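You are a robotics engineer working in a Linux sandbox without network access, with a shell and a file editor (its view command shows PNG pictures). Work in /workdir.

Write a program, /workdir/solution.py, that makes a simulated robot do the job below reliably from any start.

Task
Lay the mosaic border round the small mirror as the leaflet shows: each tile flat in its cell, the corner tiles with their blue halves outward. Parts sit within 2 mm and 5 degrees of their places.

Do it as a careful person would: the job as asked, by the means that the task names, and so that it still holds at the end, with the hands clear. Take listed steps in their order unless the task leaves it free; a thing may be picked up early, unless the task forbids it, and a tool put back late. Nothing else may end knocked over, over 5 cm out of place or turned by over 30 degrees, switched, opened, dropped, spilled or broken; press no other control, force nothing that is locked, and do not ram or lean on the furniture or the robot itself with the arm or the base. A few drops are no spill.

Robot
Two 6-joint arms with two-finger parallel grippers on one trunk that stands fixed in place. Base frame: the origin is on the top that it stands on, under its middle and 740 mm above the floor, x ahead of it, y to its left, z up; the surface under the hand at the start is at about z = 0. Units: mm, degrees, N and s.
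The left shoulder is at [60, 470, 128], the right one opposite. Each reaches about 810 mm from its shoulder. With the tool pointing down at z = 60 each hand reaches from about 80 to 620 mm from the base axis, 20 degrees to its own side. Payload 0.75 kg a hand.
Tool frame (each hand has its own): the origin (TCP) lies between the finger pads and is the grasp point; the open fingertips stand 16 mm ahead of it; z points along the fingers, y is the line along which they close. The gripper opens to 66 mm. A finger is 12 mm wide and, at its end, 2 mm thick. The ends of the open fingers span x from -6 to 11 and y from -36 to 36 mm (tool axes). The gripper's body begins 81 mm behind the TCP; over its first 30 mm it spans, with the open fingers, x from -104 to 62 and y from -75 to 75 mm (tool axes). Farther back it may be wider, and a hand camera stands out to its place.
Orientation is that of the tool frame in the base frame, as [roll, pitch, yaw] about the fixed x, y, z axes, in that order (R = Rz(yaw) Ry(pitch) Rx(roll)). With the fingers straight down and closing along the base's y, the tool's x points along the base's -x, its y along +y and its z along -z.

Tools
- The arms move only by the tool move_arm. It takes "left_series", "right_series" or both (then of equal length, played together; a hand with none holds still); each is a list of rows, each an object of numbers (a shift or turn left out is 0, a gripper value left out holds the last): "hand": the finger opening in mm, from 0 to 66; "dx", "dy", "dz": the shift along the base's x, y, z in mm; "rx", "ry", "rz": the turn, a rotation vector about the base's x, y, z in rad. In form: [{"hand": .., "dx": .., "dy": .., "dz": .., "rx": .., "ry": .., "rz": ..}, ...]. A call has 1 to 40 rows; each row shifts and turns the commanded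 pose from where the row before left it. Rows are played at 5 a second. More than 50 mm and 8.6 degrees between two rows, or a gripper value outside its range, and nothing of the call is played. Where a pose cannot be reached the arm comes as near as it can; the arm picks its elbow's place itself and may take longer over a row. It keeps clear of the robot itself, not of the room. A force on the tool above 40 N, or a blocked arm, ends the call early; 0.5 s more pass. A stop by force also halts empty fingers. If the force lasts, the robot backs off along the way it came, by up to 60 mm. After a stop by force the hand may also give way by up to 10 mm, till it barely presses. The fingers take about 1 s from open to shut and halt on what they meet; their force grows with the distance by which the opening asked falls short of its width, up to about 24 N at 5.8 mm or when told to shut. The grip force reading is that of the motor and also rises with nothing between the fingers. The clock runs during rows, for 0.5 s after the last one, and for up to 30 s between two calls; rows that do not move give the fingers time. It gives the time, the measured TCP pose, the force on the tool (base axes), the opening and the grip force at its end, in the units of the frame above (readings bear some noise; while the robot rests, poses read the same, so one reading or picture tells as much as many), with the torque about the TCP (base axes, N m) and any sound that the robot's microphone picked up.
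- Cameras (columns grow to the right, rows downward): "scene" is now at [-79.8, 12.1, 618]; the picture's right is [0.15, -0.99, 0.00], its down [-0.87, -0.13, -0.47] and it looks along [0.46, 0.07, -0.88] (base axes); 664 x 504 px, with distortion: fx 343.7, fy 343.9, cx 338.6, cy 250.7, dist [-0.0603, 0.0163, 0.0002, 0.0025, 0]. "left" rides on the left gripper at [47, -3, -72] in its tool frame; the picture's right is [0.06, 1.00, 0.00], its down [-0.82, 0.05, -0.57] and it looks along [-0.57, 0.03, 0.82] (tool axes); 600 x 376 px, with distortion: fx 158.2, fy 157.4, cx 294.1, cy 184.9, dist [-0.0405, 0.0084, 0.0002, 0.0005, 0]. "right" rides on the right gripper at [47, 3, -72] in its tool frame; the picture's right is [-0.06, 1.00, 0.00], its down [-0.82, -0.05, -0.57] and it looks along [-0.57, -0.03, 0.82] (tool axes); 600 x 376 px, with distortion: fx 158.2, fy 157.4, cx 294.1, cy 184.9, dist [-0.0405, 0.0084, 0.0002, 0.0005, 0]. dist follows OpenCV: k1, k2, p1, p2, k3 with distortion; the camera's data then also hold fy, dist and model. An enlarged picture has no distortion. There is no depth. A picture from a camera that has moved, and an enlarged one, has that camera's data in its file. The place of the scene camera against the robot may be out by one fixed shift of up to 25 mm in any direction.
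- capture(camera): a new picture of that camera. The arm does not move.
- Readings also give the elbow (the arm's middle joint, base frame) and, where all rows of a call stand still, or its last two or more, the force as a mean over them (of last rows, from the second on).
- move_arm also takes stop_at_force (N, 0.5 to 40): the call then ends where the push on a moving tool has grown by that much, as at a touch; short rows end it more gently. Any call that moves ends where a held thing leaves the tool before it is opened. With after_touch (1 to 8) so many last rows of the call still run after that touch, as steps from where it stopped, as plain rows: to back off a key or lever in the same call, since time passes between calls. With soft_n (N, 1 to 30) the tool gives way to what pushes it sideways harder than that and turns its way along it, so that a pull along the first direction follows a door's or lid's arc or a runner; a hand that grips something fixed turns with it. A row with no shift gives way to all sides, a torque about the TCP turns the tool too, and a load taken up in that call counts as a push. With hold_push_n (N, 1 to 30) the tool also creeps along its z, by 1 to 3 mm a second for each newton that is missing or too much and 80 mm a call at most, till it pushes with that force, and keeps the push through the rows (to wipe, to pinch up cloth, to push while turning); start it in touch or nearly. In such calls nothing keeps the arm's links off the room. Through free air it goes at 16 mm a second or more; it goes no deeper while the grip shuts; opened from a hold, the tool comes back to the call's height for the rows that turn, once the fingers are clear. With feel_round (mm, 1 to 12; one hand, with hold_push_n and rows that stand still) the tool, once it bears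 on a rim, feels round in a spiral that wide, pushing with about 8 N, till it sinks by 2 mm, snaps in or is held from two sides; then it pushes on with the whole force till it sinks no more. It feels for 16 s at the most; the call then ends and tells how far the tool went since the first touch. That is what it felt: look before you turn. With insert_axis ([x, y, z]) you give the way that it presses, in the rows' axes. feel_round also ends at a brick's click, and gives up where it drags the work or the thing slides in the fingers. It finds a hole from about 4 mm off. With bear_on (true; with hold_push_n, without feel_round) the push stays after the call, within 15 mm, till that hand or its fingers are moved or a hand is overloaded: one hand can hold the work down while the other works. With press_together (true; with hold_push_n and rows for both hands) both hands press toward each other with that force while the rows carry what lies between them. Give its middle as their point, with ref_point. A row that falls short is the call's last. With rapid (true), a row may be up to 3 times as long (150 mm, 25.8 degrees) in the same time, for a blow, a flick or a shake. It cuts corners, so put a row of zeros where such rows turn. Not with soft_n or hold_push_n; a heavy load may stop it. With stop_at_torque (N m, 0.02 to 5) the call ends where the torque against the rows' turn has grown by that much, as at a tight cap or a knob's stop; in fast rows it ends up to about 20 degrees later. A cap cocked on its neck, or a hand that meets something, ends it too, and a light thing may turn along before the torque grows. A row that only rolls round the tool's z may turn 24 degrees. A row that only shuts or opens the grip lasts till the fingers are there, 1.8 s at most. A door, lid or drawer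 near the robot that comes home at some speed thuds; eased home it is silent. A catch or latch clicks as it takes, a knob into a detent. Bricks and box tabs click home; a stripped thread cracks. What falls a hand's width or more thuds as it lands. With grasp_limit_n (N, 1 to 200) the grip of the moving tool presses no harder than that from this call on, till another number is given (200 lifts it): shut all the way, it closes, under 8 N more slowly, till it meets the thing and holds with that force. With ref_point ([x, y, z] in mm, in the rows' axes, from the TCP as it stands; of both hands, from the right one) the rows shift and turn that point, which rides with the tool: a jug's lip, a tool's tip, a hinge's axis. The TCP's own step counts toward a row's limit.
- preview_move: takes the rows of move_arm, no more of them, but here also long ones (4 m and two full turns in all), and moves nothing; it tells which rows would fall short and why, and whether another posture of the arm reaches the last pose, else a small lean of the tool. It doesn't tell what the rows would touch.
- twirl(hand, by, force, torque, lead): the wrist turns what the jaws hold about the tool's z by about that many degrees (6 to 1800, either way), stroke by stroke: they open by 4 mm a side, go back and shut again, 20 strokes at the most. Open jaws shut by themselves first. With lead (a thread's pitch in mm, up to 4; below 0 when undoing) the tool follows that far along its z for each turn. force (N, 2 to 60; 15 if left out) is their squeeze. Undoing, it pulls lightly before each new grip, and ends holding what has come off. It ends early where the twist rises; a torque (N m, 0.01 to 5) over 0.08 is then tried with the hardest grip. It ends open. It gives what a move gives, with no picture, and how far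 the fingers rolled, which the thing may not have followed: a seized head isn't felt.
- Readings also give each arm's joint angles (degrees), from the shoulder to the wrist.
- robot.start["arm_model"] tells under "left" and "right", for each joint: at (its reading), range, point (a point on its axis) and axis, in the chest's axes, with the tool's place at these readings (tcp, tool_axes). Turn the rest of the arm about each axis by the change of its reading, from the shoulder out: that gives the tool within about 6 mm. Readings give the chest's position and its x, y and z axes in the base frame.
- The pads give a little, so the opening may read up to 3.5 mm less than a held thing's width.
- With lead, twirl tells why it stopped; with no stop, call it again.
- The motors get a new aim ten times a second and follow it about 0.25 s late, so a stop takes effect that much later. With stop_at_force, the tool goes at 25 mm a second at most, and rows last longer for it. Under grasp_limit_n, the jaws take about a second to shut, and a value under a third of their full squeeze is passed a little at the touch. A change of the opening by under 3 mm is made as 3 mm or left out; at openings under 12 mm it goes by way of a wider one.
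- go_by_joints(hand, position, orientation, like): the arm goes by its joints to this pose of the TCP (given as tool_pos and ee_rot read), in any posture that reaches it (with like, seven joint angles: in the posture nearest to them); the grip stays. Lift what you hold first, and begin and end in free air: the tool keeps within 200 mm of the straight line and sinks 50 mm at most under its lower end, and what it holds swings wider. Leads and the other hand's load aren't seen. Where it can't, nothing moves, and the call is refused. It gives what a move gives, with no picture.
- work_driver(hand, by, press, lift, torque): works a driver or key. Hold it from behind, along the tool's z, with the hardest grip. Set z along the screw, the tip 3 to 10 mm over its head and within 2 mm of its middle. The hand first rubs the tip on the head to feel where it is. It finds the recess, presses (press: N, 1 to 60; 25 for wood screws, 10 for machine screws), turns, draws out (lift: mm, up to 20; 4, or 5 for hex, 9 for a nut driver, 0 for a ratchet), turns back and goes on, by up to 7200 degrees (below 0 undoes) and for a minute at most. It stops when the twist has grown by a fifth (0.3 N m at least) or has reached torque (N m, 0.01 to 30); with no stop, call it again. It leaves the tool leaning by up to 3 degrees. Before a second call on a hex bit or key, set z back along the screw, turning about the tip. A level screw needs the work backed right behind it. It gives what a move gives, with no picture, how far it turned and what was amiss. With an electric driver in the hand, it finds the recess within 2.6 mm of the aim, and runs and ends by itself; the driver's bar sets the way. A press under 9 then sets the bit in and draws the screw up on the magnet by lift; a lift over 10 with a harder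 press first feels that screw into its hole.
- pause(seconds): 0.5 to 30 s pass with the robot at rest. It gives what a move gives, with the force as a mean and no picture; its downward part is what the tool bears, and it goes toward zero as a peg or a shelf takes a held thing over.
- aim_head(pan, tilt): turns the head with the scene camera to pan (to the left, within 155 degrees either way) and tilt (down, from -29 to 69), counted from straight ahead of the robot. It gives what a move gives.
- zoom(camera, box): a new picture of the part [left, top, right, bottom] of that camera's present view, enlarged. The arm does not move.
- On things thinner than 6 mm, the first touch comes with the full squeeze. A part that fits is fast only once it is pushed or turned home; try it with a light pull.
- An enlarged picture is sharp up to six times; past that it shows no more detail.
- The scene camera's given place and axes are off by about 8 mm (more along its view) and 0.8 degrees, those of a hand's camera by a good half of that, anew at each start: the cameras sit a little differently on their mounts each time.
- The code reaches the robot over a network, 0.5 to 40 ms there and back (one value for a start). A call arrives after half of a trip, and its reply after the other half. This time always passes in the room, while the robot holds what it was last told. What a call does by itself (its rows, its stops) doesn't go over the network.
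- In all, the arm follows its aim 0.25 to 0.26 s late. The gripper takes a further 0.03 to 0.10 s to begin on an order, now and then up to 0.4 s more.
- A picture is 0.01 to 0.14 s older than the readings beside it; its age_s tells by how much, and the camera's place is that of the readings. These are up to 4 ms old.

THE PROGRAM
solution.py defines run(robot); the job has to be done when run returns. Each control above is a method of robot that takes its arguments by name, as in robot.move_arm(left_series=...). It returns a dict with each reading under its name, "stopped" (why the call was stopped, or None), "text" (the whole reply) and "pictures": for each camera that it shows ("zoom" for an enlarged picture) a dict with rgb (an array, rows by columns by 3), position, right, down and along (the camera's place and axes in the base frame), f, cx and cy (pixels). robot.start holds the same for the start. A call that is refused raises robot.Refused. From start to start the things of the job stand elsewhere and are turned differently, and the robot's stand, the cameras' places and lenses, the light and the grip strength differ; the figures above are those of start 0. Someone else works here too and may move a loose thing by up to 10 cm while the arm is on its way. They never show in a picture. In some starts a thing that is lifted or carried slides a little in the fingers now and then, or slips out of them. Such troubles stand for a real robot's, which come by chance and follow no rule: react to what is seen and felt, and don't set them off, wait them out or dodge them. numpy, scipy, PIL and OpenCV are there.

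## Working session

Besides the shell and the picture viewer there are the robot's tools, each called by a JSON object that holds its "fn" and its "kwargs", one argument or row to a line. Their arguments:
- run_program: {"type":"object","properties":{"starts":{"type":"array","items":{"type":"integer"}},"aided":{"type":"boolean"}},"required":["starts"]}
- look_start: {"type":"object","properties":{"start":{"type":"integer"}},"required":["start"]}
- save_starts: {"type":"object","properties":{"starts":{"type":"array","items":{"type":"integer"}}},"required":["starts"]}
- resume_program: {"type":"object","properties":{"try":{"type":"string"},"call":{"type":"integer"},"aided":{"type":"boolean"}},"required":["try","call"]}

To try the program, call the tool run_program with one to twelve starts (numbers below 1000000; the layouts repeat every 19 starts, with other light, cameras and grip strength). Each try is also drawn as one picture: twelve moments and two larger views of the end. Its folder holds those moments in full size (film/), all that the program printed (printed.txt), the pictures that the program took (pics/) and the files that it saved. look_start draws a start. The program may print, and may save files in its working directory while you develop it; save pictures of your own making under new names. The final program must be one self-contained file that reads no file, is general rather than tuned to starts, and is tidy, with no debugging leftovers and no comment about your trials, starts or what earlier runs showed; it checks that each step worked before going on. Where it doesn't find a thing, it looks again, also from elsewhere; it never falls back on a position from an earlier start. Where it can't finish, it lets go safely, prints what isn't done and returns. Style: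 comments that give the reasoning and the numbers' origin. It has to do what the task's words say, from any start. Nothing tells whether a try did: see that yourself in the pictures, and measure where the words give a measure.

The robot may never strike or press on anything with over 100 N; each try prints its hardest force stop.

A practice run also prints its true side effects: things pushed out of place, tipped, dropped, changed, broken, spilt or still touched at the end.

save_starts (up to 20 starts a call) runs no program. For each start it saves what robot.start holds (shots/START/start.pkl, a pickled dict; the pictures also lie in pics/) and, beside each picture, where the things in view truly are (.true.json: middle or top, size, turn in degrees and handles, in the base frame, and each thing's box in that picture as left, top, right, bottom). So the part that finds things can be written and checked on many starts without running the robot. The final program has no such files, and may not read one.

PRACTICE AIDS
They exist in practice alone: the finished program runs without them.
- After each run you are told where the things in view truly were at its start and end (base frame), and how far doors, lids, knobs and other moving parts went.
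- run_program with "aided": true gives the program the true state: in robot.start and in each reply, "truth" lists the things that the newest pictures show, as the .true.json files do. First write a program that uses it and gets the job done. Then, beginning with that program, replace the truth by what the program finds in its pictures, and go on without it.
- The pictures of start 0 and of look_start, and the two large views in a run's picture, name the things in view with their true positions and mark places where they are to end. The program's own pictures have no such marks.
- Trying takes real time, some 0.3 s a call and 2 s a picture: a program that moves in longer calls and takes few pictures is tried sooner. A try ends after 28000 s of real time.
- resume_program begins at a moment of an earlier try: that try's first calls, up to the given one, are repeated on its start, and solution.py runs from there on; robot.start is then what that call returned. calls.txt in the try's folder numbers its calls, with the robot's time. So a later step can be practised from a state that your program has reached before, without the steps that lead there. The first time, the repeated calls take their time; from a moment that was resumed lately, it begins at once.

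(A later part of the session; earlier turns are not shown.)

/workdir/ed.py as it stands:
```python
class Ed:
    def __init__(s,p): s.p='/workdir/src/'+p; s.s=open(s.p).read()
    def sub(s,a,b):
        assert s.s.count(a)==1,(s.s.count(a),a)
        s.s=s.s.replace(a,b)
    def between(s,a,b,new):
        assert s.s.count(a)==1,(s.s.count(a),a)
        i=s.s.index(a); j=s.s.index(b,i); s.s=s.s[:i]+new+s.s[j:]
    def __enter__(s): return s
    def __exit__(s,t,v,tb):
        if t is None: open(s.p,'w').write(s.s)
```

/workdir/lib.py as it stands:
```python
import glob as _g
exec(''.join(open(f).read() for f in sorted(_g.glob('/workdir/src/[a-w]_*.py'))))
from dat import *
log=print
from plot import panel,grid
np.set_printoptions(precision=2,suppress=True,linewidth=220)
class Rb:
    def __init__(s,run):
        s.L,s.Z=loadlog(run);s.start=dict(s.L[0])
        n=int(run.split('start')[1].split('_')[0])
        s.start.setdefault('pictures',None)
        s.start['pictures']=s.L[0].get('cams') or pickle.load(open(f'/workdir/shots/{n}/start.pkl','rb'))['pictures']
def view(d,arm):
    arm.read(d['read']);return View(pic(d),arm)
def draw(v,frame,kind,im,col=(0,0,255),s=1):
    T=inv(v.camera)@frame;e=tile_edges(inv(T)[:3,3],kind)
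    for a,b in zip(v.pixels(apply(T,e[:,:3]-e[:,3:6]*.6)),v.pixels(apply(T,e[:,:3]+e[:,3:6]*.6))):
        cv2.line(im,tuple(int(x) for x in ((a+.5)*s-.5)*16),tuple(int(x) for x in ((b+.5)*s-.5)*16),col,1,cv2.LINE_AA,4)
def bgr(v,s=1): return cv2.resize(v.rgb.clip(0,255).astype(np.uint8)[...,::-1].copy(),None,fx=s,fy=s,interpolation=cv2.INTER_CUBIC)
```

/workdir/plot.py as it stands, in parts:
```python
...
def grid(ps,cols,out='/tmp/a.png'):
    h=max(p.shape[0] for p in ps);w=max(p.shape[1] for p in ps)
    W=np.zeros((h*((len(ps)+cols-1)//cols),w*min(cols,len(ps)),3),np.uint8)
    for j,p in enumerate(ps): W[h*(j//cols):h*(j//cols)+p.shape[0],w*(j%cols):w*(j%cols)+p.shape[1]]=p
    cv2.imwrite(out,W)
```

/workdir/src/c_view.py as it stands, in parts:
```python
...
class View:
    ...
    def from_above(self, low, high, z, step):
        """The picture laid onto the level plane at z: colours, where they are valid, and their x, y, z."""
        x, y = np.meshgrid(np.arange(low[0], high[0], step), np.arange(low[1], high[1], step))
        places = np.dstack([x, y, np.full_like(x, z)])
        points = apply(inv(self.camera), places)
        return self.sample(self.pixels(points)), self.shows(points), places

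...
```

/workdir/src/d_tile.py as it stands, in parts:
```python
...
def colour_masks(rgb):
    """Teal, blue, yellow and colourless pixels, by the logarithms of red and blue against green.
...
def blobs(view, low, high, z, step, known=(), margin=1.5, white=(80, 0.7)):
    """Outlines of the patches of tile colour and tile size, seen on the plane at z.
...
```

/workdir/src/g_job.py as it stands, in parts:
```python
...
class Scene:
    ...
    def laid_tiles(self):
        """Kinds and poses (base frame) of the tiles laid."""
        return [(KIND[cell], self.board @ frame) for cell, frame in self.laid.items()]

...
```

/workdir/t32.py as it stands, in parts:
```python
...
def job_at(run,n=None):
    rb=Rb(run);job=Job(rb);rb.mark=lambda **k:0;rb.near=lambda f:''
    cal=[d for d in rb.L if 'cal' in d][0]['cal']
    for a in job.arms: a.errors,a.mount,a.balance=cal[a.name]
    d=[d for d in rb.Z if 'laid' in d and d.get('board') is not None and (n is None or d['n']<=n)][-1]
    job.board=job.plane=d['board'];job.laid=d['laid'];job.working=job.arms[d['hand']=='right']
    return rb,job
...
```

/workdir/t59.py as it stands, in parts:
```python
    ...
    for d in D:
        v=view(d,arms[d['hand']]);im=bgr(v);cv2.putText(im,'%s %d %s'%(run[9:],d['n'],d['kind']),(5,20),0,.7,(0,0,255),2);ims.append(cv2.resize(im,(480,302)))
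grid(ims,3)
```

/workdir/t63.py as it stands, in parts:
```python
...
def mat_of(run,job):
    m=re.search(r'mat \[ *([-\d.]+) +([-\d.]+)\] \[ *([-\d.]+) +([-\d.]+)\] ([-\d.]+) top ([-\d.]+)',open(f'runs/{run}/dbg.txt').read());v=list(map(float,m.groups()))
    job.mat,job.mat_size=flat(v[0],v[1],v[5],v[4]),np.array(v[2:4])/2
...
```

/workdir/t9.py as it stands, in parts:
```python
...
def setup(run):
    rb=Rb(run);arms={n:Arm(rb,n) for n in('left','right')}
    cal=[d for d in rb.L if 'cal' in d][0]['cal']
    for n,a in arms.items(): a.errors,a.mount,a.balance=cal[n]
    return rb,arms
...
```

{"fn": "run_program", "kwargs": {
  "starts": [1902,57,61,65],
  "aided": true
}}

```text
start 1902: the program ran to its end; ended at 1435 s after 1212 calls; force stops 0; side effects: none; picture: runs/026_start1902/film.png
truly, at the start (base frame, mm): small mirror board middle [335.0, 8.0, 17.0], turned -90.0 degrees; two-colour corner tile middle [451.0, 294.0, 16.0], turned 147.0 degrees; two-colour corner tile middle [386.0, -211.0, 16.0], turned -172.0 degrees; two-colour corner tile middle [425.0, -163.0, 16.0], turned 174.0 degrees; two-colour corner tile middle [211.0, 236.0, 14.0], turned 22.0 degrees; teal mosaic tile middle [405.0, 229.0, 16.0], turned 88.0 degrees; yellow mosaic tile middle [382.0, 295.0, 16.0], turned -117.0 degrees; blue mosaic tile middle [449.0, -115.0, 16.0], turned 174.0 degrees; teal mosaic tile middle [325.0, -223.0, 16.0], turned -94.0 degrees; yellow mosaic tile middle [185.0, 167.0, 6.0], turned 86.0 degrees; blue mosaic tile middle [209.0, 331.0, 13.0], turned -114.0 degrees; white mosaic tile middle [405.0, 163.0, 16.0], turned 7.0 degrees; teal mosaic tile middle [273.0, -189.0, 16.0], turned 31.0 degrees; yellow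 mosaic tile middle [337.0, -135.0, 16.0], turned 179.0 degrees; blue mosaic tile middle [312.0, 187.0, 16.0], turned -76.0 degrees; teal mosaic tile middle [243.0, 162.0, 16.0], turned -67.0 degrees
truly, at the end (base frame, mm): small mirror board middle [335.0, 8.0, 17.0], turned -90.0 degrees; two-colour corner tile middle [397.0, 86.0, 28.0], turned 180.0 degrees; two-colour corner tile middle [398.0, -69.0, 28.0], turned 90.0 degrees; two-colour corner tile middle [273.0, -70.0, 28.0], turned 0.0 degrees; two-colour corner tile middle [273.0, 86.0, 28.0], turned -90.0 degrees; teal mosaic tile middle [397.0, 54.0, 28.0], turned 90.0 degrees; yellow mosaic tile middle [304.0, 86.0, 28.0], turned 0.0 degrees; blue mosaic tile middle [334.0, -69.0, 28.0], turned 180.0 degrees; teal mosaic tile middle [397.0, -39.0, 28.0], turned -90.0 degrees; yellow mosaic tile middle [274.0, 24.0, 28.0], turned 0.0 degrees; blue mosaic tile middle [397.0, 23.0, 28.0], turned 0.0 degrees; white mosaic tile middle [366.0, 86.0, 28.0], turned 0.0 degrees; teal mosaic tile middle [273.0, 54.0, 28.0], turned 180.0 degrees; yellow mosaic tile middle [366.0, -69.0, 28.0], turned -180.0 degrees; blue mosaic tile middle [273.0, -7.0, 28.0], turned 0.0 degrees; teal mosaic tile middle [273.0, -39.0, 28.0], turned 1.0 degrees
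Trying again: the held thing left the tool
Trying again: a place is out of reach
Trying again: the held thing left the tool
Trying again: the tile is of another kind
Trying again: the tile is of another kind
Trying again: the tile is of another kind
Trying again: the tile is of another kind
Trying again: the held thing left the tool
Trying again: the tile is of another kind
Trying again: the tile is of another kind
Trying again: the tile is of another kind
Trying again: the held thing left the tool
Trying again: the held thing left the tool
Trying again: the held thing left the tool
Trying again: the tile has moved
The border is laid.

start 57: the program ran to its end; ended at 1200 s after 984 calls; force stops 0; side effects: none; picture: runs/026_start57/film.png
truly, at the start (base frame, mm): small mirror board middle [290.0, 13.0, 17.0], turned -2.0 degrees; two-colour corner tile middle [210.0, 333.0, 13.0], turned -26.0 degrees; two-colour corner tile middle [405.0, -213.0, 16.0], turned -91.0 degrees; two-colour corner tile middle [447.0, -58.0, 16.0], turned -11.0 degrees; two-colour corner tile middle [388.0, 337.0, 14.0], turned 45.0 degrees; teal mosaic tile middle [422.0, 227.0, 16.0], turned -138.0 degrees; yellow mosaic tile middle [235.0, 216.0, 16.0], turned 108.0 degrees; blue mosaic tile middle [441.0, -157.0, 16.0], turned -62.0 degrees; teal mosaic tile middle [206.0, -204.0, 12.0], turned 80.0 degrees; yellow mosaic tile middle [384.0, -159.0, 16.0], turned 46.0 degrees; blue mosaic tile middle [216.0, 283.0, 16.0], turned -5.0 degrees; white mosaic tile middle [427.0, 146.0, 16.0], turned 113.0 degrees; teal mosaic tile middle [311.0, -291.0, 16.0], turned -50.0 degrees; yellow mosaic tile middle [265.0, -129.0, 16.0], turned 63.0 degrees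; blue mosaic tile middle [335.0, 229.0, 16.0], turned -86.0 degrees; teal mosaic tile middle [335.0, 163.0, 16.0], turned -99.0 degrees
truly, at the end (base frame, mm): small mirror board middle [290.0, 13.0, 17.0], turned -2.0 degrees; two-colour corner tile middle [210.0, -46.0, 28.0], turned -2.0 degrees; two-colour corner tile middle [214.0, 77.0, 28.0], turned -92.0 degrees; two-colour corner tile middle [365.0, -51.0, 28.0], turned 88.0 degrees; two-colour corner tile middle [370.0, 73.0, 28.0], turned 178.0 degrees; teal mosaic tile middle [338.0, 73.0, 28.0], turned -2.0 degrees; yellow mosaic tile middle [368.0, 42.0, 28.0], turned -92.0 degrees; blue mosaic tile middle [441.0, -157.0, 16.0], turned -62.0 degrees; teal mosaic tile middle [241.0, -48.0, 28.0], turned 178.0 degrees; yellow mosaic tile middle [272.0, -49.0, 28.0], turned -92.0 degrees; blue mosaic tile middle [216.0, 283.0, 16.0], turned -5.0 degrees; white mosaic tile middle [427.0, 146.0, 16.0], turned 113.0 degrees; teal mosaic tile middle [334.0, -51.0, 28.0], turned -92.0 degrees; yellow mosaic tile middle [211.0, -15.0, 28.0], turned -2.0 degrees; blue mosaic tile middle [335.0, 229.0, 16.0], turned -86.0 degrees; teal mosaic tile middle [246.0, 77.0, 28.0], turned 178.0 degrees
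Trying again: the held thing left the tool
Trying again: the held thing left the tool
Trying again: the held thing left the tool
Trying again: the held thing left the tool
Trying again: the held thing left the tool
Trying again: the tile isn't where it was
Trying again: the tile isn't where it was
Trying again: the tile isn't where it was
Trying again: the tile isn't where it was
Trying again: the tile isn't where it was
Trying again: the tile isn't where it was
Trying again: the tile isn't where it was
Trying again: the tile isn't where it was
Trying again: the tile is of another kind
Trying again: the tile is of another kind
Trying again: the tile isn't where it was
Trying again: a tile is out of reach
Trying again: the tile is of another kind
Trying again: the tile isn't where it was
Trying again: the tile isn't where it was
Trying again: the tile is of another kind
Trying again: the tile isn't where it was
Trying again: the tile is of another kind
Trying again: the tile isn't where it was
Trying again: the tile isn't where it was
Trying again: the tile isn't where it was
Trying again: the tile isn't where it was
Trying again: the tile isn't where it was
Trying again: the tile isn't where it was
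Trying again: the tile isn't where it was
Trying again: the tile is of another kind
Trying again: the tile isn't where it was
Trying again: the tile is of another kind
Trying again: the tile is of another kind
Trying again: the tile isn't where it was
Trying again: the tile isn't where it was
Trying again: the tile isn't where it was
Trying again: the tile isn't where it was
Stopped: no headway
Tiles not laid: 1 yellow, 4 blue, 2 white

start 61: the program ran to its end; ended at 1516 s after 1237 calls; force stops 0; side effects: none; picture: runs/026_start61/film.png
truly, at the start (base frame, mm): small mirror board middle [335.0, 8.0, 17.0], turned -90.0 degrees; two-colour corner tile middle [446.0, 302.0, 16.0], turned 64.0 degrees; two-colour corner tile middle [352.0, -210.0, 16.0], turned -138.0 degrees; two-colour corner tile middle [447.0, -98.0, 16.0], turned -86.0 degrees; two-colour corner tile middle [262.0, 338.0, 13.0], turned -108.0 degrees; teal mosaic tile middle [436.0, 221.0, 16.0], turned 140.0 degrees; yellow mosaic tile middle [364.0, 308.0, 16.0], turned -152.0 degrees; blue mosaic tile middle [449.0, -215.0, 16.0], turned 96.0 degrees; teal mosaic tile middle [367.0, -294.0, 16.0], turned -99.0 degrees; yellow mosaic tile middle [216.0, 135.0, 16.0], turned -103.0 degrees; blue mosaic tile middle [264.0, 271.0, 16.0], turned 108.0 degrees; white mosaic tile middle [405.0, 163.0, 16.0], turned 7.0 degrees; teal mosaic tile middle [210.0, -207.0, 14.0], turned -40.0 degrees; yellow mosaic tile middle [360.0, -135.0, 16.0], turned 7.0 degrees; blue mosaic tile middle [335.0, 229.0, 16.0], turned -86.0 degrees; teal mosaic tile middle [346.0, 177.0, 16.0], turned -46.0 degrees
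truly, at the end (base frame, mm): small mirror board middle [335.0, 8.0, 17.0], turned -90.0 degrees; two-colour corner tile middle [273.0, 85.0, 28.0], turned -91.0 degrees; two-colour corner tile middle [397.0, -69.0, 28.0], turned 90.0 degrees; two-colour corner tile middle [273.0, -70.0, 28.0], turned 0.0 degrees; two-colour corner tile middle [397.0, 86.0, 28.0], turned -179.0 degrees; teal mosaic tile middle [272.0, 55.0, 28.0], turned 0.0 degrees; yellow mosaic tile middle [304.0, 85.0, 28.0], turned 180.0 degrees; blue mosaic tile middle [334.0, 86.0, 28.0], turned 90.0 degrees; teal mosaic tile middle [397.0, -38.0, 28.0], turned 0.0 degrees; yellow mosaic tile middle [273.0, 24.0, 28.0], turned -180.0 degrees; blue mosaic tile middle [335.0, -70.0, 28.0], turned -90.0 degrees; white mosaic tile middle [367.0, 86.0, 28.0], turned -180.0 degrees; teal mosaic tile middle [273.0, -39.0, 28.0], turned 90.0 degrees; yellow mosaic tile middle [397.0, -7.0, 28.0], turned 180.0 degrees; blue mosaic tile middle [397.0, 23.0, 28.0], turned -90.0 degrees; teal mosaic tile middle [397.0, 54.0, 28.0], turned 1.0 degrees
Trying again: the tile is of another kind
Trying again: the held thing left the tool
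Trying again: the tile isn't where it was
Trying again: the tile isn't where it was
Trying again: the tile isn't where it was
Trying again: the tile is of another kind
Trying again: the tile isn't where it was
Trying again: the held thing left the tool
Trying again: the held thing left the tool
Trying again: the held thing left the tool
Trying again: the tile isn't where it was
Trying again: the held thing left the tool
Trying again: the tile is of another kind
Trying again: the held thing left the tool
Trying again: the tile isn't where it was
Trying again: the tile isn't where it was
Trying again: the tile isn't where it was
Trying again: the tile isn't where it was
Trying again: the tile isn't where it was
Trying again: the tile isn't where it was
The border is laid.

start 65: the program ran to its end; ended at 836 s after 663 calls; force stops 0; side effects: none; picture: runs/026_start65/film.png
truly, at the start (base frame, mm): small mirror board middle [261.0, -5.0, 17.0], turned -179.0 degrees; two-colour corner tile middle [223.0, 287.0, 16.0], turned -90.0 degrees; two-colour corner tile middle [405.0, -213.0, 16.0], turned -91.0 degrees; two-colour corner tile middle [418.0, -49.0, 16.0], turned 123.0 degrees; two-colour corner tile middle [434.0, 319.0, 16.0], turned 113.0 degrees; teal mosaic tile middle [432.0, 228.0, 16.0], turned -15.0 degrees; yellow mosaic tile middle [285.0, 283.0, 16.0], turned 113.0 degrees; blue mosaic tile middle [324.0, -215.0, 16.0], turned 66.0 degrees; teal mosaic tile middle [276.0, -203.0, 16.0], turned -97.0 degrees; yellow mosaic tile middle [228.0, 126.0, 16.0], turned -85.0 degrees; blue mosaic tile middle [227.0, 229.0, 16.0], turned 114.0 degrees; white mosaic tile middle [429.0, 156.0, 16.0], turned -177.0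 degrees; teal mosaic tile middle [206.0, -180.0, 11.0], turned -180.0 degrees; yellow mosaic tile middle [280.0, -139.0, 16.0], turned 75.0 degrees; blue mosaic tile middle [362.0, 211.0, 16.0], turned -169.0 degrees; teal mosaic tile middle [358.0, 135.0, 16.0], turned 61.0 degrees
truly, at the end (base frame, mm): small mirror board middle [261.0, -5.0, 17.0], turned -179.0 degrees; two-colour corner tile middle [185.0, -69.0, 28.0], turned 1.0 degrees; two-colour corner tile middle [181.0, 55.0, 28.0], turned -88.0 degrees; two-colour corner tile middle [340.0, -66.0, 28.0], turned 91.0 degrees; two-colour corner tile middle [337.0, 59.0, 28.0], turned -179.0 degrees; teal mosaic tile middle [113.0, 42.0, 6.0], turned -5.0 degrees; yellow mosaic tile middle [285.0, 283.0, 16.0], turned 113.0 degrees; blue mosaic tile middle [324.0, -215.0, 16.0], turned 66.0 degrees; teal mosaic tile middle [308.0, -66.0, 28.0], turned 91.0 degrees; yellow mosaic tile middle [228.0, 126.0, 16.0], turned -85.0 degrees; blue mosaic tile middle [227.0, 229.0, 16.0], turned 114.0 degrees; white mosaic tile middle [429.0, 156.0, 16.0], turned -177.0 degrees; teal mosaic tile middle [216.0, -68.0, 28.0], turned -89.0 degrees; yellow mosaic tile middle [280.0, -139.0, 16.0], turned 75.0 degrees; blue mosaic tile middle [362.0, 211.0, 16.0], turned -169.0 degrees; teal mosaic tile middle [305.0, 59.0, 28.0], turned 1.0 degrees
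Trying again: the held thing left the tool
Trying again: the held thing left the tool
Trying again: the held thing left the tool
Trying again: the held thing left the tool
Trying again: the held thing left the tool
Trying again: the tile isn't where it was
Trying again: the tile isn't where it was
Trying again: the tile isn't where it was
Trying again: the tile isn't where it was
Trying again: the tile isn't where it was
Trying again: the tile isn't where it was
Trying again: the tile isn't where it was
Trying again: the tile isn't where it was
Trying again: the tile isn't where it was
Trying again: the tile isn't where it was
Trying again: the tile isn't where it was
Trying again: the tile isn't where it was
Trying again: the tile isn't where it was
Trying again: the tile isn't where it was
Trying again: the tile isn't where it was
Trying again: the tile is of another kind
Trying again: the tile isn't where it was
Trying again: the tile isn't where it was
Stopped: no headway
Tiles not laid: 1 teal, 4 yellow, 4 blue, 2 white
```

```bash
cd /workdir; cat > dr.sh <<'E'
#!/bin/bash
# story of drops: ./dr.sh 026_start57 [from line] [count]
grep -nE "DROPPED|TROUBLE|^[a-z]+ \[|   tile |set down|  lay|ROBOT SAYS" runs/$1/dbg.txt | awk '/DROPPED/{p=1} p{print} /  lay/{p=0}' | grep -v "held thing left" | sed -e 's/  */ /g' -e 's/borne/b/;s/sure/s/' | cut -c1-170 | tail -n +${2:-1} | head -${3:-60}
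E
chmod +x dr.sh; ./dr.sh 026_start57 1 50; echo; ./dr.sh 026_start65 1 50
```

```text
169:DROPPED at [366.41 72.24 76.98] over rim -21 laid 4 call 254
195:teal [360.88 130.82 14.47] call 299
197: tile teal [362.07 132.72 13.57] yaw 147.9 tilt 0.3 b 0.92 s 1.00 [-0. -0. -1.] TRUE teal d 3 tilt 180 z [10.0, 21.0]
199: tile teal [363.24 132.31 12.59] yaw 176.6 tilt 1.5 b 0.87 s 1.00 [ 0.03 -0. -1. ] TRUE teal d 2 tilt 180 z [10.0, 21.0]
203: set down at [360. 174. 23.95] 78.13601128773847 tool tilt 48
204:teal [418.91 226.63 14.47] call 317
206: tile teal [419.29 225.47 12.04] yaw 42.0 tilt 0.1 b 0.89 s 0.70 [ 0. -0. 1.] TRUE teal d 3 tilt 0 z [10.0, 21.0]
211: lay (4, 4) 2
263:DROPPED at [216.37 -25.9 77.63] over rim -30 laid 5 call 387
285:teal [226.6 -9.8 28.24] call 406
287: tile teal [226.37 -10.25 28.01] yaw 40.5 tilt 0.5 b 0.96 s 1.00 [ 0. -0.01 1. ] TRUE teal d 4 tilt 0 z [25.0, 36.0]
291: lay (1, 0) 2
292:DROPPED at [219.57 -19.43 79.27] over rim -34 laid 5 call 418
312:teal [207.28 -23.32 28.3 ] call 437
314: tile teal [209.45 -19.94 32.24] yaw 8.0 tilt 36.7 b 0.89 s 1.00 [-0.09 0.59 0.8 ] TRUE teal d 4 tilt 34 z [22.0, 47.0]
316: tile teal [208.42 -20.42 33.46] yaw 6.0 tilt 36.4 b 0.85 s 1.00 [0.02 0.59 0.8 ] TRUE teal d 5 tilt 34 z [22.0, 47.0]
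320: set down at [135. -24. 4.45] 0.0 tool tilt 10
321:DROPPED at [139.07 -23.98 53.15] over rim 47 laid 5 call 456
341:teal [ 307.87 -290.04 14.34] call 475
343: tile teal [ 307.75 -290.5 13.28] yaw 40.1 tilt 0.3 b 0.98 s 1.00 [-0. -0. 1.] TRUE teal d 3 tilt 0 z [10.0, 21.0]
348: lay (4, 0) 0
508:DROPPED at [367.76 74.18 76.67] over rim -19 laid 10 call 672
529:yellow [361.14 -7.22 28.49] call 717
531:TROUBLE the tile isn't where it was call 721
532:yellow [303.29 23.87 28.49] call 722
534:TROUBLE the tile isn't where it was call 725
535:yellow [285.7 90.13 28.49] call 726
537:TROUBLE the tile isn't where it was call 729
538:yellow [316.21 7.34 28.49] call 730
540:TROUBLE the tile isn't where it was call 733
541:yellow [301.28 -24.36 28.49] call 734
543:TROUBLE the tile isn't where it was call 737
544:yellow [245.9 28.73 28.49] call 738
546:TROUBLE the tile isn't where it was call 741
547:yellow [297.88 -45.57 28.49] call 742
549:TROUBLE the tile isn't where it was call 745
550:yellow [ 525.37 -192.69 14.49] call 746
552:TROUBLE the tile isn't where it was call 750
553:yellow [ 545.73 -179.77 14.49] call 751
555: tile corner [ 561.24 -169.3 13.28] yaw -7.3 tilt 89.3 b 0.69 s 0.68 [-0.99 0.1 0.01] TRUE blue d 121 tilt 0 z [10.0, 21.0]
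556:TROUBLE the tile is of another kind call 754
557:yellow [ 561.24 -169.3 13.28] call 755
560: tile corner [ 565.68 -174.26 13.24] yaw -5.0 tilt 88.6 b 0.68 s 0.66 [-1. 0.1 0.02] TRUE blue d 126 tilt 0 z [10.0, 21.0]
561:TROUBLE the tile is of another kind call 758
562:yellow [ 519.9 -224.35 14.49] call 759
564:TROUBLE the tile isn't where it was call 762
565:yellow [ 565.68 -174.26 13.24] call 763
566:TROUBLE a tile is out of reach call 763
567:yellow [230.79 217.91 14.49] call 764
569: tile yellow [232.95 216.9 14.83] yaw 18.1 tilt 0.5 b 0.97 s 1.00 [-0. 0.01 1. ] TRUE yellow d 2 tilt 0 z [10.0, 21.0]

115:DROPPED at [178.65 89.25 76.04] over rim 11 laid 3 call 170
142:corner [220.45 30.58 28.14] call 189
144: tile corner [220.8 29.12 29.16] yaw 89.3 tilt 0.3 b 0.92 s 1.00 [ 0. -0. 1.] TRUE two-colour d 4 tilt 0 z [25.0, 36.0]
148: lay (0, 4) 1
177:DROPPED at [337.09 -62.62 76.89] over rim -21 laid 4 call 250
202:teal [346.98 -78.28 28.13] call 269
204: tile teal [341.27 -75.1 36.81] yaw 12.2 tilt 0.9 b 0.95 s 1.00 [ 0.01 -0.02 1. ] TRUE teal d 4 tilt 0 z [33.0, 44.0]
208: lay (4, 0) 1
209:DROPPED at [341.06 -71.02 79.17] over rim -13 laid 4 call 283
232:teal [337.85 -77.01 28.11] call 302
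234: tile teal [332.94 -74.05 36.7 ] yaw 26.6 tilt 0.7 b 0.90 s 1.00 [ 0.01 -0.01 1. ] TRUE teal d 3 tilt 0 z [33.0, 44.0]
239: lay (4, 0) 1
341:DROPPED at [175.02 59.65 78.88] over rim -18 laid 7 call 437
364:teal [210.87 91.72 14.13] call 456
366: tile teal [209.49 94.58 22.07] yaw 7.1 tilt 52.7 b 0.93 s 1.00 [-0.48 0.63 0.61] TRUE teal d 4 tilt 53 z [5.0, 42.0]
368: tile teal [207.56 93.97 23.51] yaw 8.0 tilt 50.7 b 0.96 s 1.00 [-0.5 0.59 0.63] TRUE teal d 6 tilt 53 z [5.0, 42.0]
372: set down at [ 153. -141. 7.76] 15.045845800972273 tool tilt 25
373:teal [ 153.74 -144.35 4.31] call 479
375: tile teal [ 152.83 -143.16 4.17] yaw 45.5 tilt 0.4 b 0.90 s 1.00 [-0. -0.01 1. ] TRUE teal d 2 tilt 0 z [0.0, 11.0]
380: lay (1, 4) 3
381:DROPPED at [174.3 44.64 76.76] over rim -17 laid 7 call 493
408:teal [177.69 24.83 28.04] call 538
410:TROUBLE the tile isn't where it was call 541
411:teal [212.51 53.44 28.04] call 542
413:TROUBLE the tile isn't where it was call 545
414:teal [217.28 0.08 28.04] call 546
416:TROUBLE the tile isn't where it was call 549
417:teal [112.2 41.72 14.04] call 550
419: tile teal [108.77 42.89 3.94] yaw -173.3 tilt 1.0 b 0.92 s 1.00 [ 0.01 0.01 -1. ] TRUE teal d 4 tilt 180 z [0.0, 11.0]
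421:TROUBLE the tile isn't where it was call 557
422:teal [108.77 42.89 3.94] call 558
424:TROUBLE the tile isn't where it was call 562
425:teal [218.86 36.39 28.04] call 563
427:TROUBLE the tile isn't where it was call 566
428:teal [218.31 -24.18 28.04] call 567
430:TROUBLE the tile isn't where it was call 570
431:teal [209.95 -40.64 28.04] call 571
433:TROUBLE the tile isn't where it was call 574
434:teal [ 525.28 -185.91 14.04] call 575
436:TROUBLE the tile isn't where it was call 579
437:teal [ 506.96 -214.33 14.04] call 580
439:TROUBLE the tile isn't where it was call 583
440:teal [ 509.71 -243.18 14.04] call 584
442:TROUBLE the tile isn't where it was call 587
465:teal [242.43 62.4 27.87] call 629
467:TROUBLE the tile isn't where it was call 632
468:teal [211.41 37.07 27.87] call 633
470:TROUBLE the tile isn't where it was call 636
471:teal [110.62 40.17 13.87] call 637
473: tile teal [109.47 44.41 3.26] yaw 105.9 tilt 1.5 b 0.92 s 1.00 [ 0.02 0.02 -1. ] TRUE teal d 4 tilt 180 z [0.0, 11.0]
```

```bash
cd /workdir && sed -n 508,528p runs/026_start57/dbg.txt | cut -c1-120; sed -n 417,424p runs/026_start65/dbg.txt | cut -c1-150; sed -n 471,480p runs/026_start65/dbg.txt | cut -c1-150; cat > t66.py <<'E'
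from t9 import *
ims=[]
for a in sys.argv[1:]:
    run,rng=a.split(':');rb,arms=setup(run)
    for r in rng.split(','):
        lo,hi=map(int,(r+'-'+r).split('-')[:2])
        for d in rb.Z:
            if lo<=d['n']<=hi:
                v=view(d,arms[d['hand']]);im=bgr(v)
                if d['kind']=='tile': draw(v,d['frame'],'white',im)
                cv2.putText(im,'%s %d %s'%(run[9:],d['n'],d['kind']),(5,20),0,.7,(0,0,255),2);ims.append(cv2.resize(im,(480,302)))
grid(ims[:12],3)
E
python3 t66.py 026_start57:674-682 026_start65:552-562,640-650
```

```text
DROPPED at [367.76  74.18  76.67] over rim -19 laid 10 call 672
TROUBLE the held thing left the tool call 672
   board [285.83  14.17  23.49] -2.2 0.4 (249, 274)
  mat [330.   9.] [648. 240.] 90.0 top 9.2
  loose blue [332. 229.] 8.4 TRUE blue d 3 tilt 0 z [10.0, 21.0]
  loose blue [213. 285.] 6.0 TRUE blue d 4 tilt 0 z [10.0, 21.0]
  loose blue [ 438. -156.] 7.0 TRUE blue d 3 tilt 0 z [10.0, 21.0]
  loose blue [ 261. -212.] 7.0 TRUE yellow d 163 tilt 0 z [22.0, 33.0]
  loose corner [ 520. -224.] 0.1 TRUE blue d 104 tilt 0 z [10.0, 21.0]
  loose teal [ 525. -193.] 0.0 TRUE blue d 92 tilt 0 z [10.0, 21.0]
  loose white [424. 144.] 7.0 TRUE white d 4 tilt 0 z [10.0, 21.0]
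  loose white [ 424. -302.] 6.0 TRUE blue d 146 tilt 0 z [10.0, 21.0]
  loose white [316.   7.] 0.7 TRUE teal d 61 tilt 0 z [22.0, 33.0]
  loose white [298. -46.] 0.5 TRUE yellow d 26 tilt 0 z [22.0, 33.0]
  loose white [246.  29.] 0.5 TRUE teal d 48 tilt 0 z [22.0, 33.0]
  loose white [361.  -7.] 0.5 TRUE two-colour d 44 tilt 0 z [22.0, 33.0]
  loose white [301. -24.] 0.0 TRUE yellow d 38 tilt 0 z [22.0, 33.0]
  loose white [286.  90.] 0.0 TRUE teal d 42 tilt 0 z [22.0, 33.0]
  loose yellow [231. 218.] 7.0 TRUE yellow d 5 tilt 0 z [10.0, 21.0]
  loose yellow [ 546. -180.] 0.0 TRUE blue d 107 tilt 0 z [10.0, 21.0]
  loose yellow [303.  24.] 0.0 TRUE teal d 60 tilt 0 z [22.0, 33.0]
teal [112.2   41.72  14.04] call 550
  plan right 1.2 True tool yaw 92 tilt 0
   tile teal [108.77  42.89   3.94] yaw -173.3 tilt 1.0 borne 0.92 sure 1.00 [ 0.01  0.01 -1.  ] TRUE teal d 4 tilt 180 z [0.0, 11.0]
  plan right 54.8 False tool yaw -5 tilt 19
TROUBLE the tile isn't where it was call 557
teal [108.77  42.89   3.94] call 558
  plan left 55.0 False tool yaw -5 tilt 19
TROUBLE the tile isn't where it was call 562
teal [110.62  40.17  13.87] call 637
  plan left 1.3 True tool yaw 83 tilt 0
   tile teal [109.47  44.41   3.26] yaw 105.9 tilt 1.5 borne 0.92 sure 1.00 [ 0.02  0.02 -1.  ] TRUE teal d 4 tilt 180 z [0.0, 11.0]
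  plan left 57.0 False tool yaw 85 tilt 19
TROUBLE the tile isn't where it was call 643
teal [270.49 -37.7   27.87] call 644
  plan left 0.2 True tool yaw -175 tilt 0
TROUBLE the tile isn't where it was call 647
teal [219.35 -24.68  27.87] call 648
  plan left 0.2 True tool yaw -176 tilt 0
```

View /tmp/a.png

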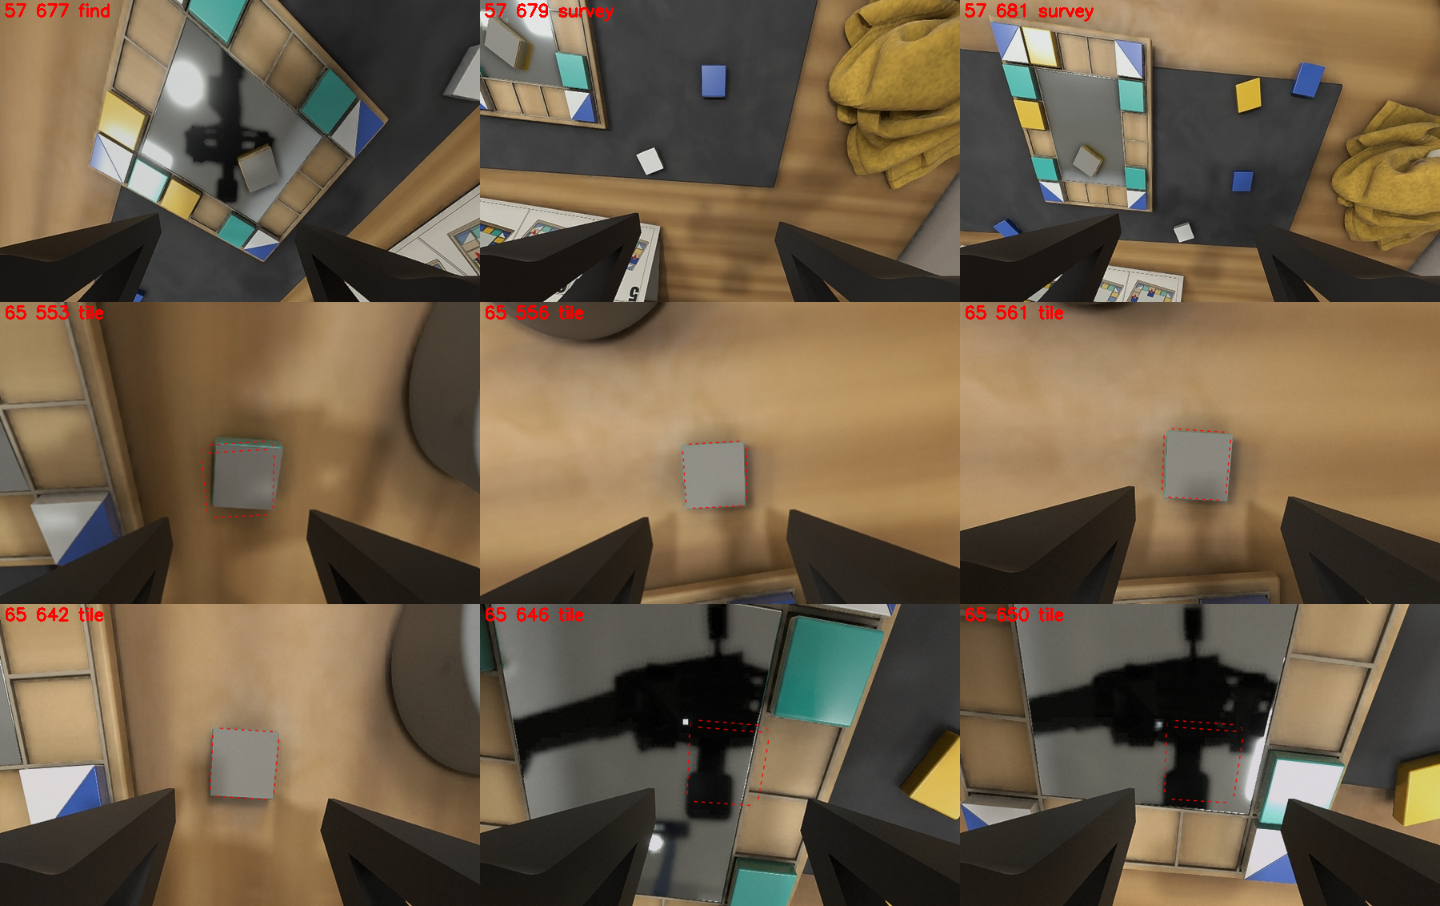

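```bash
cd /workdir && cat > /tmp/e1.py <<'E'
from ed import Ed
with Ed('d_tile.py') as e:
    e.between('''    white gives the least blue''','''    eye = view.camera[:3, 3]
    for kind, frame in known''','''    white gives the least blue that counts as white: as a level (the mat is 60), and as a share of the green.
    None asks for tiles' backs instead.
    """
    rgb, valid, places = view.from_above(low, high, z, step)
    rgb = cv2.GaussianBlur(rgb, (0, 0), 0.7)
    masks = colour_masks(rgb)
    if white:
        # White must stand out from the ground, which is what is left when all things narrower than 48 mm are gone.
        wide = np.ones((int(48 / step) | 1,) * 2, np.uint8)
        ground = cv2.morphologyEx(cv2.GaussianBlur(rgb[..., 2], (0, 0), 2 / step), cv2.MORPH_OPEN, wide)
        masks["white"] &= rgb[..., 2] > np.maximum(1.35 * ground + 8, np.maximum(white[0], white[1] * rgb[..., 1]))
    else:
        # A grey back is no brighter than the wood or the mirror, but it is even, and has an edge all round.
        edges = cv2.morphologyEx(np.log(rgb + 20), cv2.MORPH_GRADIENT, np.ones((3, 3), np.uint8)).max(-1) > THR
        masks["white"] &= (rgb[..., 2] > 70) & (cv2.dilate(np.uint8(edges), np.ones((2, 2), np.uint8)) == 0)
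''')
E
PYTHONPATH=.:$PYTHONPATH python3 /tmp/e1.py; cat > t67.py <<'E'
from t63 import *
import lib
CASES=(('026_start57',672,9999,(333,40)),('026_start65',493,9999,(109,43)),('025_start61',599,1100,(202,76)),('025_start57',284,9999,(370,125)))
for run,lo,hi,p in CASES:
    rb,job=job_at(run,lo);mat_of(run,job)
    D=[d for d in rb.Z if lo<d['n']<hi and d['kind'] in('survey','find')][:19]
    N=[d for d in rb.Z if lo<d['n']<hi and d['kind']=='tile' and np.linalg.norm(d['frame'][:2,3]-p)<50][:8]
    VD=[(d,view(d,job.arms[d['hand']=='right'])) for d in D];VN=[(d,view(d,job.arms[d['hand']=='right'])) for d in N]
    z=36 if '026_start57' in run else 16
    for thr in (0,.04,.06,.09,.13):
        lib.THR=thr;out=[]
        for V,step in ((VD,1.2),(VN,.4)):
            hit=false=0
            for d,v in V:
                job.board=d['board'];job.laid=d['laid'];r=120 if step>1 else 55
                B=blobs(v,np.array(p)-r,np.array(p)+r,z,step,job.laid_tiles(),4 if step>1 else 1.5,None if thr else (80,.7))
                near=[np.linalg.norm((b.max(0)+b.min(0))/2-p)<12 and min(cv2.minAreaRect(b.astype(np.float32))[1])>20 for b in B]
                hit+=any(near);false+=len(B)-sum(near)
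            out.append('%d/%d other %d'%(hit,len(V),false))
        print(run,thr,out)
E
python3 t67.py
```

```text
026_start57 0 ['0/19 other 13', '0/8 other 0']
026_start57 0.04 ['1/19 other 16', '0/8 other 7']
026_start57 0.06 ['1/19 other 24', '0/8 other 6']
026_start57 0.09 ['1/19 other 27', '0/8 other 4']
026_start57 0.13 ['0/19 other 25', '0/8 other 3']
026_start65 0 ['2/19 other 6', '2/5 other 0']
026_start65 0.04 ['2/19 other 9', '5/5 other 0']
026_start65 0.06 ['4/19 other 13', '5/5 other 0']
026_start65 0.09 ['4/19 other 14', '5/5 other 0']
026_start65 0.13 ['4/19 other 11', '5/5 other 0']
025_start61 0 ['3/19 other 23', '2/2 other 0']
025_start61 0.04 ['1/19 other 33', '2/2 other 0']
025_start61 0.06 ['6/19 other 43', '2/2 other 0']
025_start61 0.09 ['7/19 other 44', '2/2 other 0']
025_start61 0.13 ['7/19 other 41', '2/2 other 0']
025_start57 0 ['11/19 other 8', '3/3 other 0']
025_start57 0.04 ['10/19 other 22', '3/3 other 1']
025_start57 0.06 ['12/19 other 18', '3/3 other 1']
025_start57 0.09 ['12/19 other 18', '3/3 other 1']
025_start57 0.13 ['12/19 other 16', '3/3 other 1']
```

```bash
cd /workdir && ./dr.sh 026_start1902 1 70 | cut -c1-135; echo;  ./dr.sh 026_start61 1 32 | cut -c1-135; grep -n -B4 -m1 "another kind" runs/026_start61/dbg.txt | cut -c1-150
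```

```text
129:DROPPED at [233.47 92.49 77.13] over rim 11 laid 3 call 205
160:corner [240.89 107.4 16.44] call 250
162: tile corner [240.49 113.25 17.38] yaw 118.5 tilt 59.5 b 0.84 s 1.00 [-0.32 0.8 0.51] TRUE two-colour d 9 tilt 51 z [10.0, 38.0]
164: tile corner [242.6 112.77 27.33] yaw 114.5 tilt 45.9 b 0.86 s 1.00 [-0.41 0.59 0.7 ] TRUE two-colour d 6 tilt 51 z [10.0, 38.0]
166: tile corner [241.92 111.28 25.63] yaw 111.7 tilt 51.7 b 0.86 s 1.00 [-0.3 0.72 0.62] TRUE two-colour d 7 tilt 51 z [10.0, 38.0]
167:TROUBLE a place is out of reach call 260
168:corner [241.92 111.28 25.63] call 261
174: set down at [180. 102. 7.78] 4.9287250305197645 tool tilt 25
175:corner [178.83 103.44 6.6 ] call 276
177: tile corner [178.54 103.93 6.16] yaw 90.4 tilt 0.4 b 0.96 s 1.00 [-0.01 0. 1. ] TRUE two-colour d 6 tilt 0 z [0.0, 11.0]
181: lay (0, 0) 2
207:DROPPED at [395.38 164.15 77.01] over rim 59 laid 4 call 315
236:teal [399.47 159.3 16.58] call 360
238: tile white [398.96 160.77 17.15] yaw 6.5 tilt 0.8 b 0.96 s 1.00 [-0.01 0.01 1. ] TRUE white d 6 tilt 0 z [10.0, 21.0]
239:TROUBLE the tile is of another kind call 364
240:teal [398.96 160.77 17.15] call 365
243: tile white [398.67 161.13 17.06] yaw 6.4 tilt 1.0 b 0.96 s 1.00 [ 0. -0.02 1. ] TRUE white d 7 tilt 0 z [10.0, 21.0]
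244:TROUBLE the tile is of another kind call 368
245:teal [396.94 205.41 16.58] call 369
247: tile teal [396.08 205.48 16.57] yaw 157.1 tilt 0.7 b 0.96 s 1.00 [ 0. 0.01 -1. ] TRUE teal d 6 tilt 180 z [10.0, 21.0]
249: tile white [396.18 206.25 15.89] yaw -20.6 tilt 0.7 b 0.85 s 1.00 [-0. -0.01 1. ] TRUE teal d 6 tilt 180 z [10.0, 21.0]
250:TROUBLE the tile is of another kind call 375
251:teal [398.67 161.13 17.06] call 376
254: tile white [398.46 160.86 17.21] yaw 6.6 tilt 0.7 b 0.98 s 1.00 [0.01 0.01 1. ] TRUE white d 7 tilt 0 z [10.0, 21.0]
255:TROUBLE the tile is of another kind call 379
256:teal [396.18 206.25 15.89] call 380
260: tile teal [396.47 206.35 15.59] yaw 134.2 tilt 0.6 b 0.97 s 1.00 [ 0.01 0.01 -1. ] TRUE teal d 6 tilt 180 z [10.0, 21.0]
264: set down at [351. 228. 26.07] 77.92913008760681 tool tilt 48
265:DROPPED at [379.04 215.45 80.69] over rim 111 laid 4 call 395
299:teal [366.17 202. 16.61] call 440
301: tile white [367.09 203.08 15.98] yaw 9.0 tilt 0.4 b 0.97 s 1.00 [0.01 0.01 1. ] TRUE teal d 5 tilt 180 z [10.0, 21.0]
302:TROUBLE the tile is of another kind call 444
303:teal [367.09 203.08 15.98] call 445
306: tile white [366.54 202. 16.44] yaw 8.9 tilt 0.6 b 0.96 s 1.00 [ 0. -0.01 1. ] TRUE teal d 6 tilt 180 z [10.0, 21.0]
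307:TROUBLE the tile is of another kind call 448
308:teal [366.54 202. 16.44] call 449
311: tile white [365.32 202.58 15.83] yaw 9.1 tilt 0.7 b 0.94 s 1.00 [-0.01 -0.01 1. ] TRUE teal d 7 tilt 180 z [10.0, 21.0]
312:TROUBLE the tile is of another kind call 452
313:teal [365.32 202.58 15.83] call 453
317: tile teal [366.19 202.63 16.11] yaw -86.2 tilt 0.5 b 0.98 s 1.00 [-0. 0.01 -1. ] TRUE teal d 6 tilt 180 z [10.0, 21.0]
321: set down at [342. 246. 26.16] 78.1044536617254 tool tilt 48
322:teal [341.33 247.89 25.33] call 469
324: tile teal [343.51 251.01 25.57] yaw -134.3 tilt 89.2 b 0.98 s 1.00 [-0.7 -0.71 -0.01] TRUE teal d 5 tilt 90 z [10.0, 38.0]
328: set down at [342. 246. 23.75] 34.47667880699398 tool tilt 25
329:teal [340.38 248.87 16.77] call 483
331: tile teal [339.82 253.81 17.04] yaw -90.6 tilt 0.6 b 0.96 s 0.98 [0.01 0. 1. ] TRUE teal d 6 tilt 0 z [10.0, 21.0]
335: lay (1, 4) 3
508:DROPPED at [164.56 -44.41 52.04] over rim 79 laid 9 call 707
525:yellow [377.26 293.18 16.79] call 726
527: tile yellow [377.56 293.67 17.18] yaw 63.1 tilt 0.7 b 0.97 s 1.00 [-0. -0.01 1. ] TRUE yellow d 5 tilt 0 z [10.0, 21.0]
531: lay (0, 1) 3
561:DROPPED at [265.6 -11.9 76.07] over rim -22 laid 10 call 767
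579:yellow [232.12 61.75 16.78] call 799
581: tile yellow [230.79 63.72 15.57] yaw 0.0 tilt 1.2 b 0.93 s 1.00 [-0.02 -0.01 1. ] TRUE yellow d 6 tilt 0 z [10.0, 21.0]
586: lay (2, 0) 0
587:DROPPED at [264.61 -11.48 77.07] over rim -21 laid 10 call 812
604:yellow [257.01 -8.46 30.42] call 857
606: tile yellow [256.18 -9.07 29.98] yaw 90.6 tilt 1.4 b 0.86 s 1.00 [ 0.02 -0.02 1. ] TRUE yellow d 8 tilt 7 z [22.0, 37.0]
610: lay (2, 0) 2

269:DROPPED at [272.97 87.44 78.07] over rim -21 laid 7 call 356
292:teal [302.66 86.62 29.19] call 401
294:TROUBLE the tile isn't where it was call 405
295:teal [271.84 53.93 29.19] call 406
297:TROUBLE the tile isn't where it was call 409
298:teal [313.34 67.48 29.19] call 410
300:TROUBLE the tile isn't where it was call 413
301:teal [263.9 137.46 15.19] call 414
303: tile teal [263.17 138.54 13.7 ] yaw 146.4 tilt 0.6 b 0.94 s 1.00 [ 0.01 0.01 -1. ] TRUE teal d 3 tilt 180 z [10.0, 21.0]
305: tile white [263.48 138.81 12.32] yaw -84.3 tilt 0.1 b 0.99 s 1.00 [0. 0. 1.] TRUE teal d 3 tilt 180 z [10.0, 21.0]
306:TROUBLE the tile is of another kind call 420
307:teal [279.87 33.53 29.19] call 421
309:TROUBLE the tile isn't where it was call 424
310:teal [263.65 138.79 13.29] call 425
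314: tile teal [263.67 139.2 12.23] yaw 27.4 tilt 0.3 b 0.97 s 1.00 [-0. 0. -1.] TRUE teal d 3 tilt 180 z [10.0, 21.0]
318: set down at [261. 183. 24.65] 77.83729982915452 tool tilt 48
319:teal [259.29 185.13 23.8 ] call 442
321: tile teal [256.44 182.17 22.51] yaw -134.2 tilt 89.7 b 0.99 s 0.91 [0.7 0.71 0. ] TRUE teal d 3 tilt 90 z [10.0, 38.0]
325: set down at [261. 183. 22.27] 34.60640861828684 tool tilt 25
326:DROPPED at [259.11 183.78 80.3 ] over rim 75 laid 7 call 455
346:teal [244.82 164.55 14.98] call 474
348: tile teal [243.86 165.89 14.11] yaw -22.5 tilt 0.2 b 0.98 s 1.00 [ 0. -0. 1.] TRUE teal d 3 tilt 0 z [10.0, 21.0]
352: lay (4, 4) 3
386:DROPPED at [270.94 86.96 76.97] over rim -20 laid 8 call 530
405:yellow [275.26 139.46 15.11] call 575
407: tile yellow [275.02 140.33 14.34] yaw 60.8 tilt 4.9 b 0.86 s 1.00 [ 0.08 -0.02 -1. ] TRUE yellow d 2 tilt 180 z [10.0, 21.0]
409: tile yellow [275.39 140. 14.35] yaw 105.7 tilt 0.2 b 0.99 s 1.00 [ 0. -0. -1.] TRUE yellow d 2 tilt 180 z [10.0, 21.0]
413: set down at [279. 183. 24.57] 77.72572465932096 tool tilt 48
414:yellow [277.99 187.03 23.72] call 593
416: tile yellow [280.75 189.19 22.62] yaw -45.5 tilt 89.5 b 0.99 s 1.00 [-0.72 -0.7 -0.01] TRUE yellow d 2 tilt 90 z [10.0, 38.0]
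420: set down at [279. 192. 22.26] 34.99852950204021 tool tilt 25
421:yellow [277.32 194.94 15.21] call 607
38-  loose yellow [159. 104.] 1.9 TRUE yellow d 65 tilt 0 z [10.0, 21.0]
39-corner [448.23 -96.92  14.86] call 78
40-  plan right 0.1 True tool yaw -176 tilt 0
41-   tile white [448.3  -94.69  15.74] yaw 94.2 tilt 0.4 borne 0.85 sure 0.80  TRUE two-colour d 4 tilt 0 z [10.0, 21.0]
42:TROUBLE the tile is of another kind call 81
```

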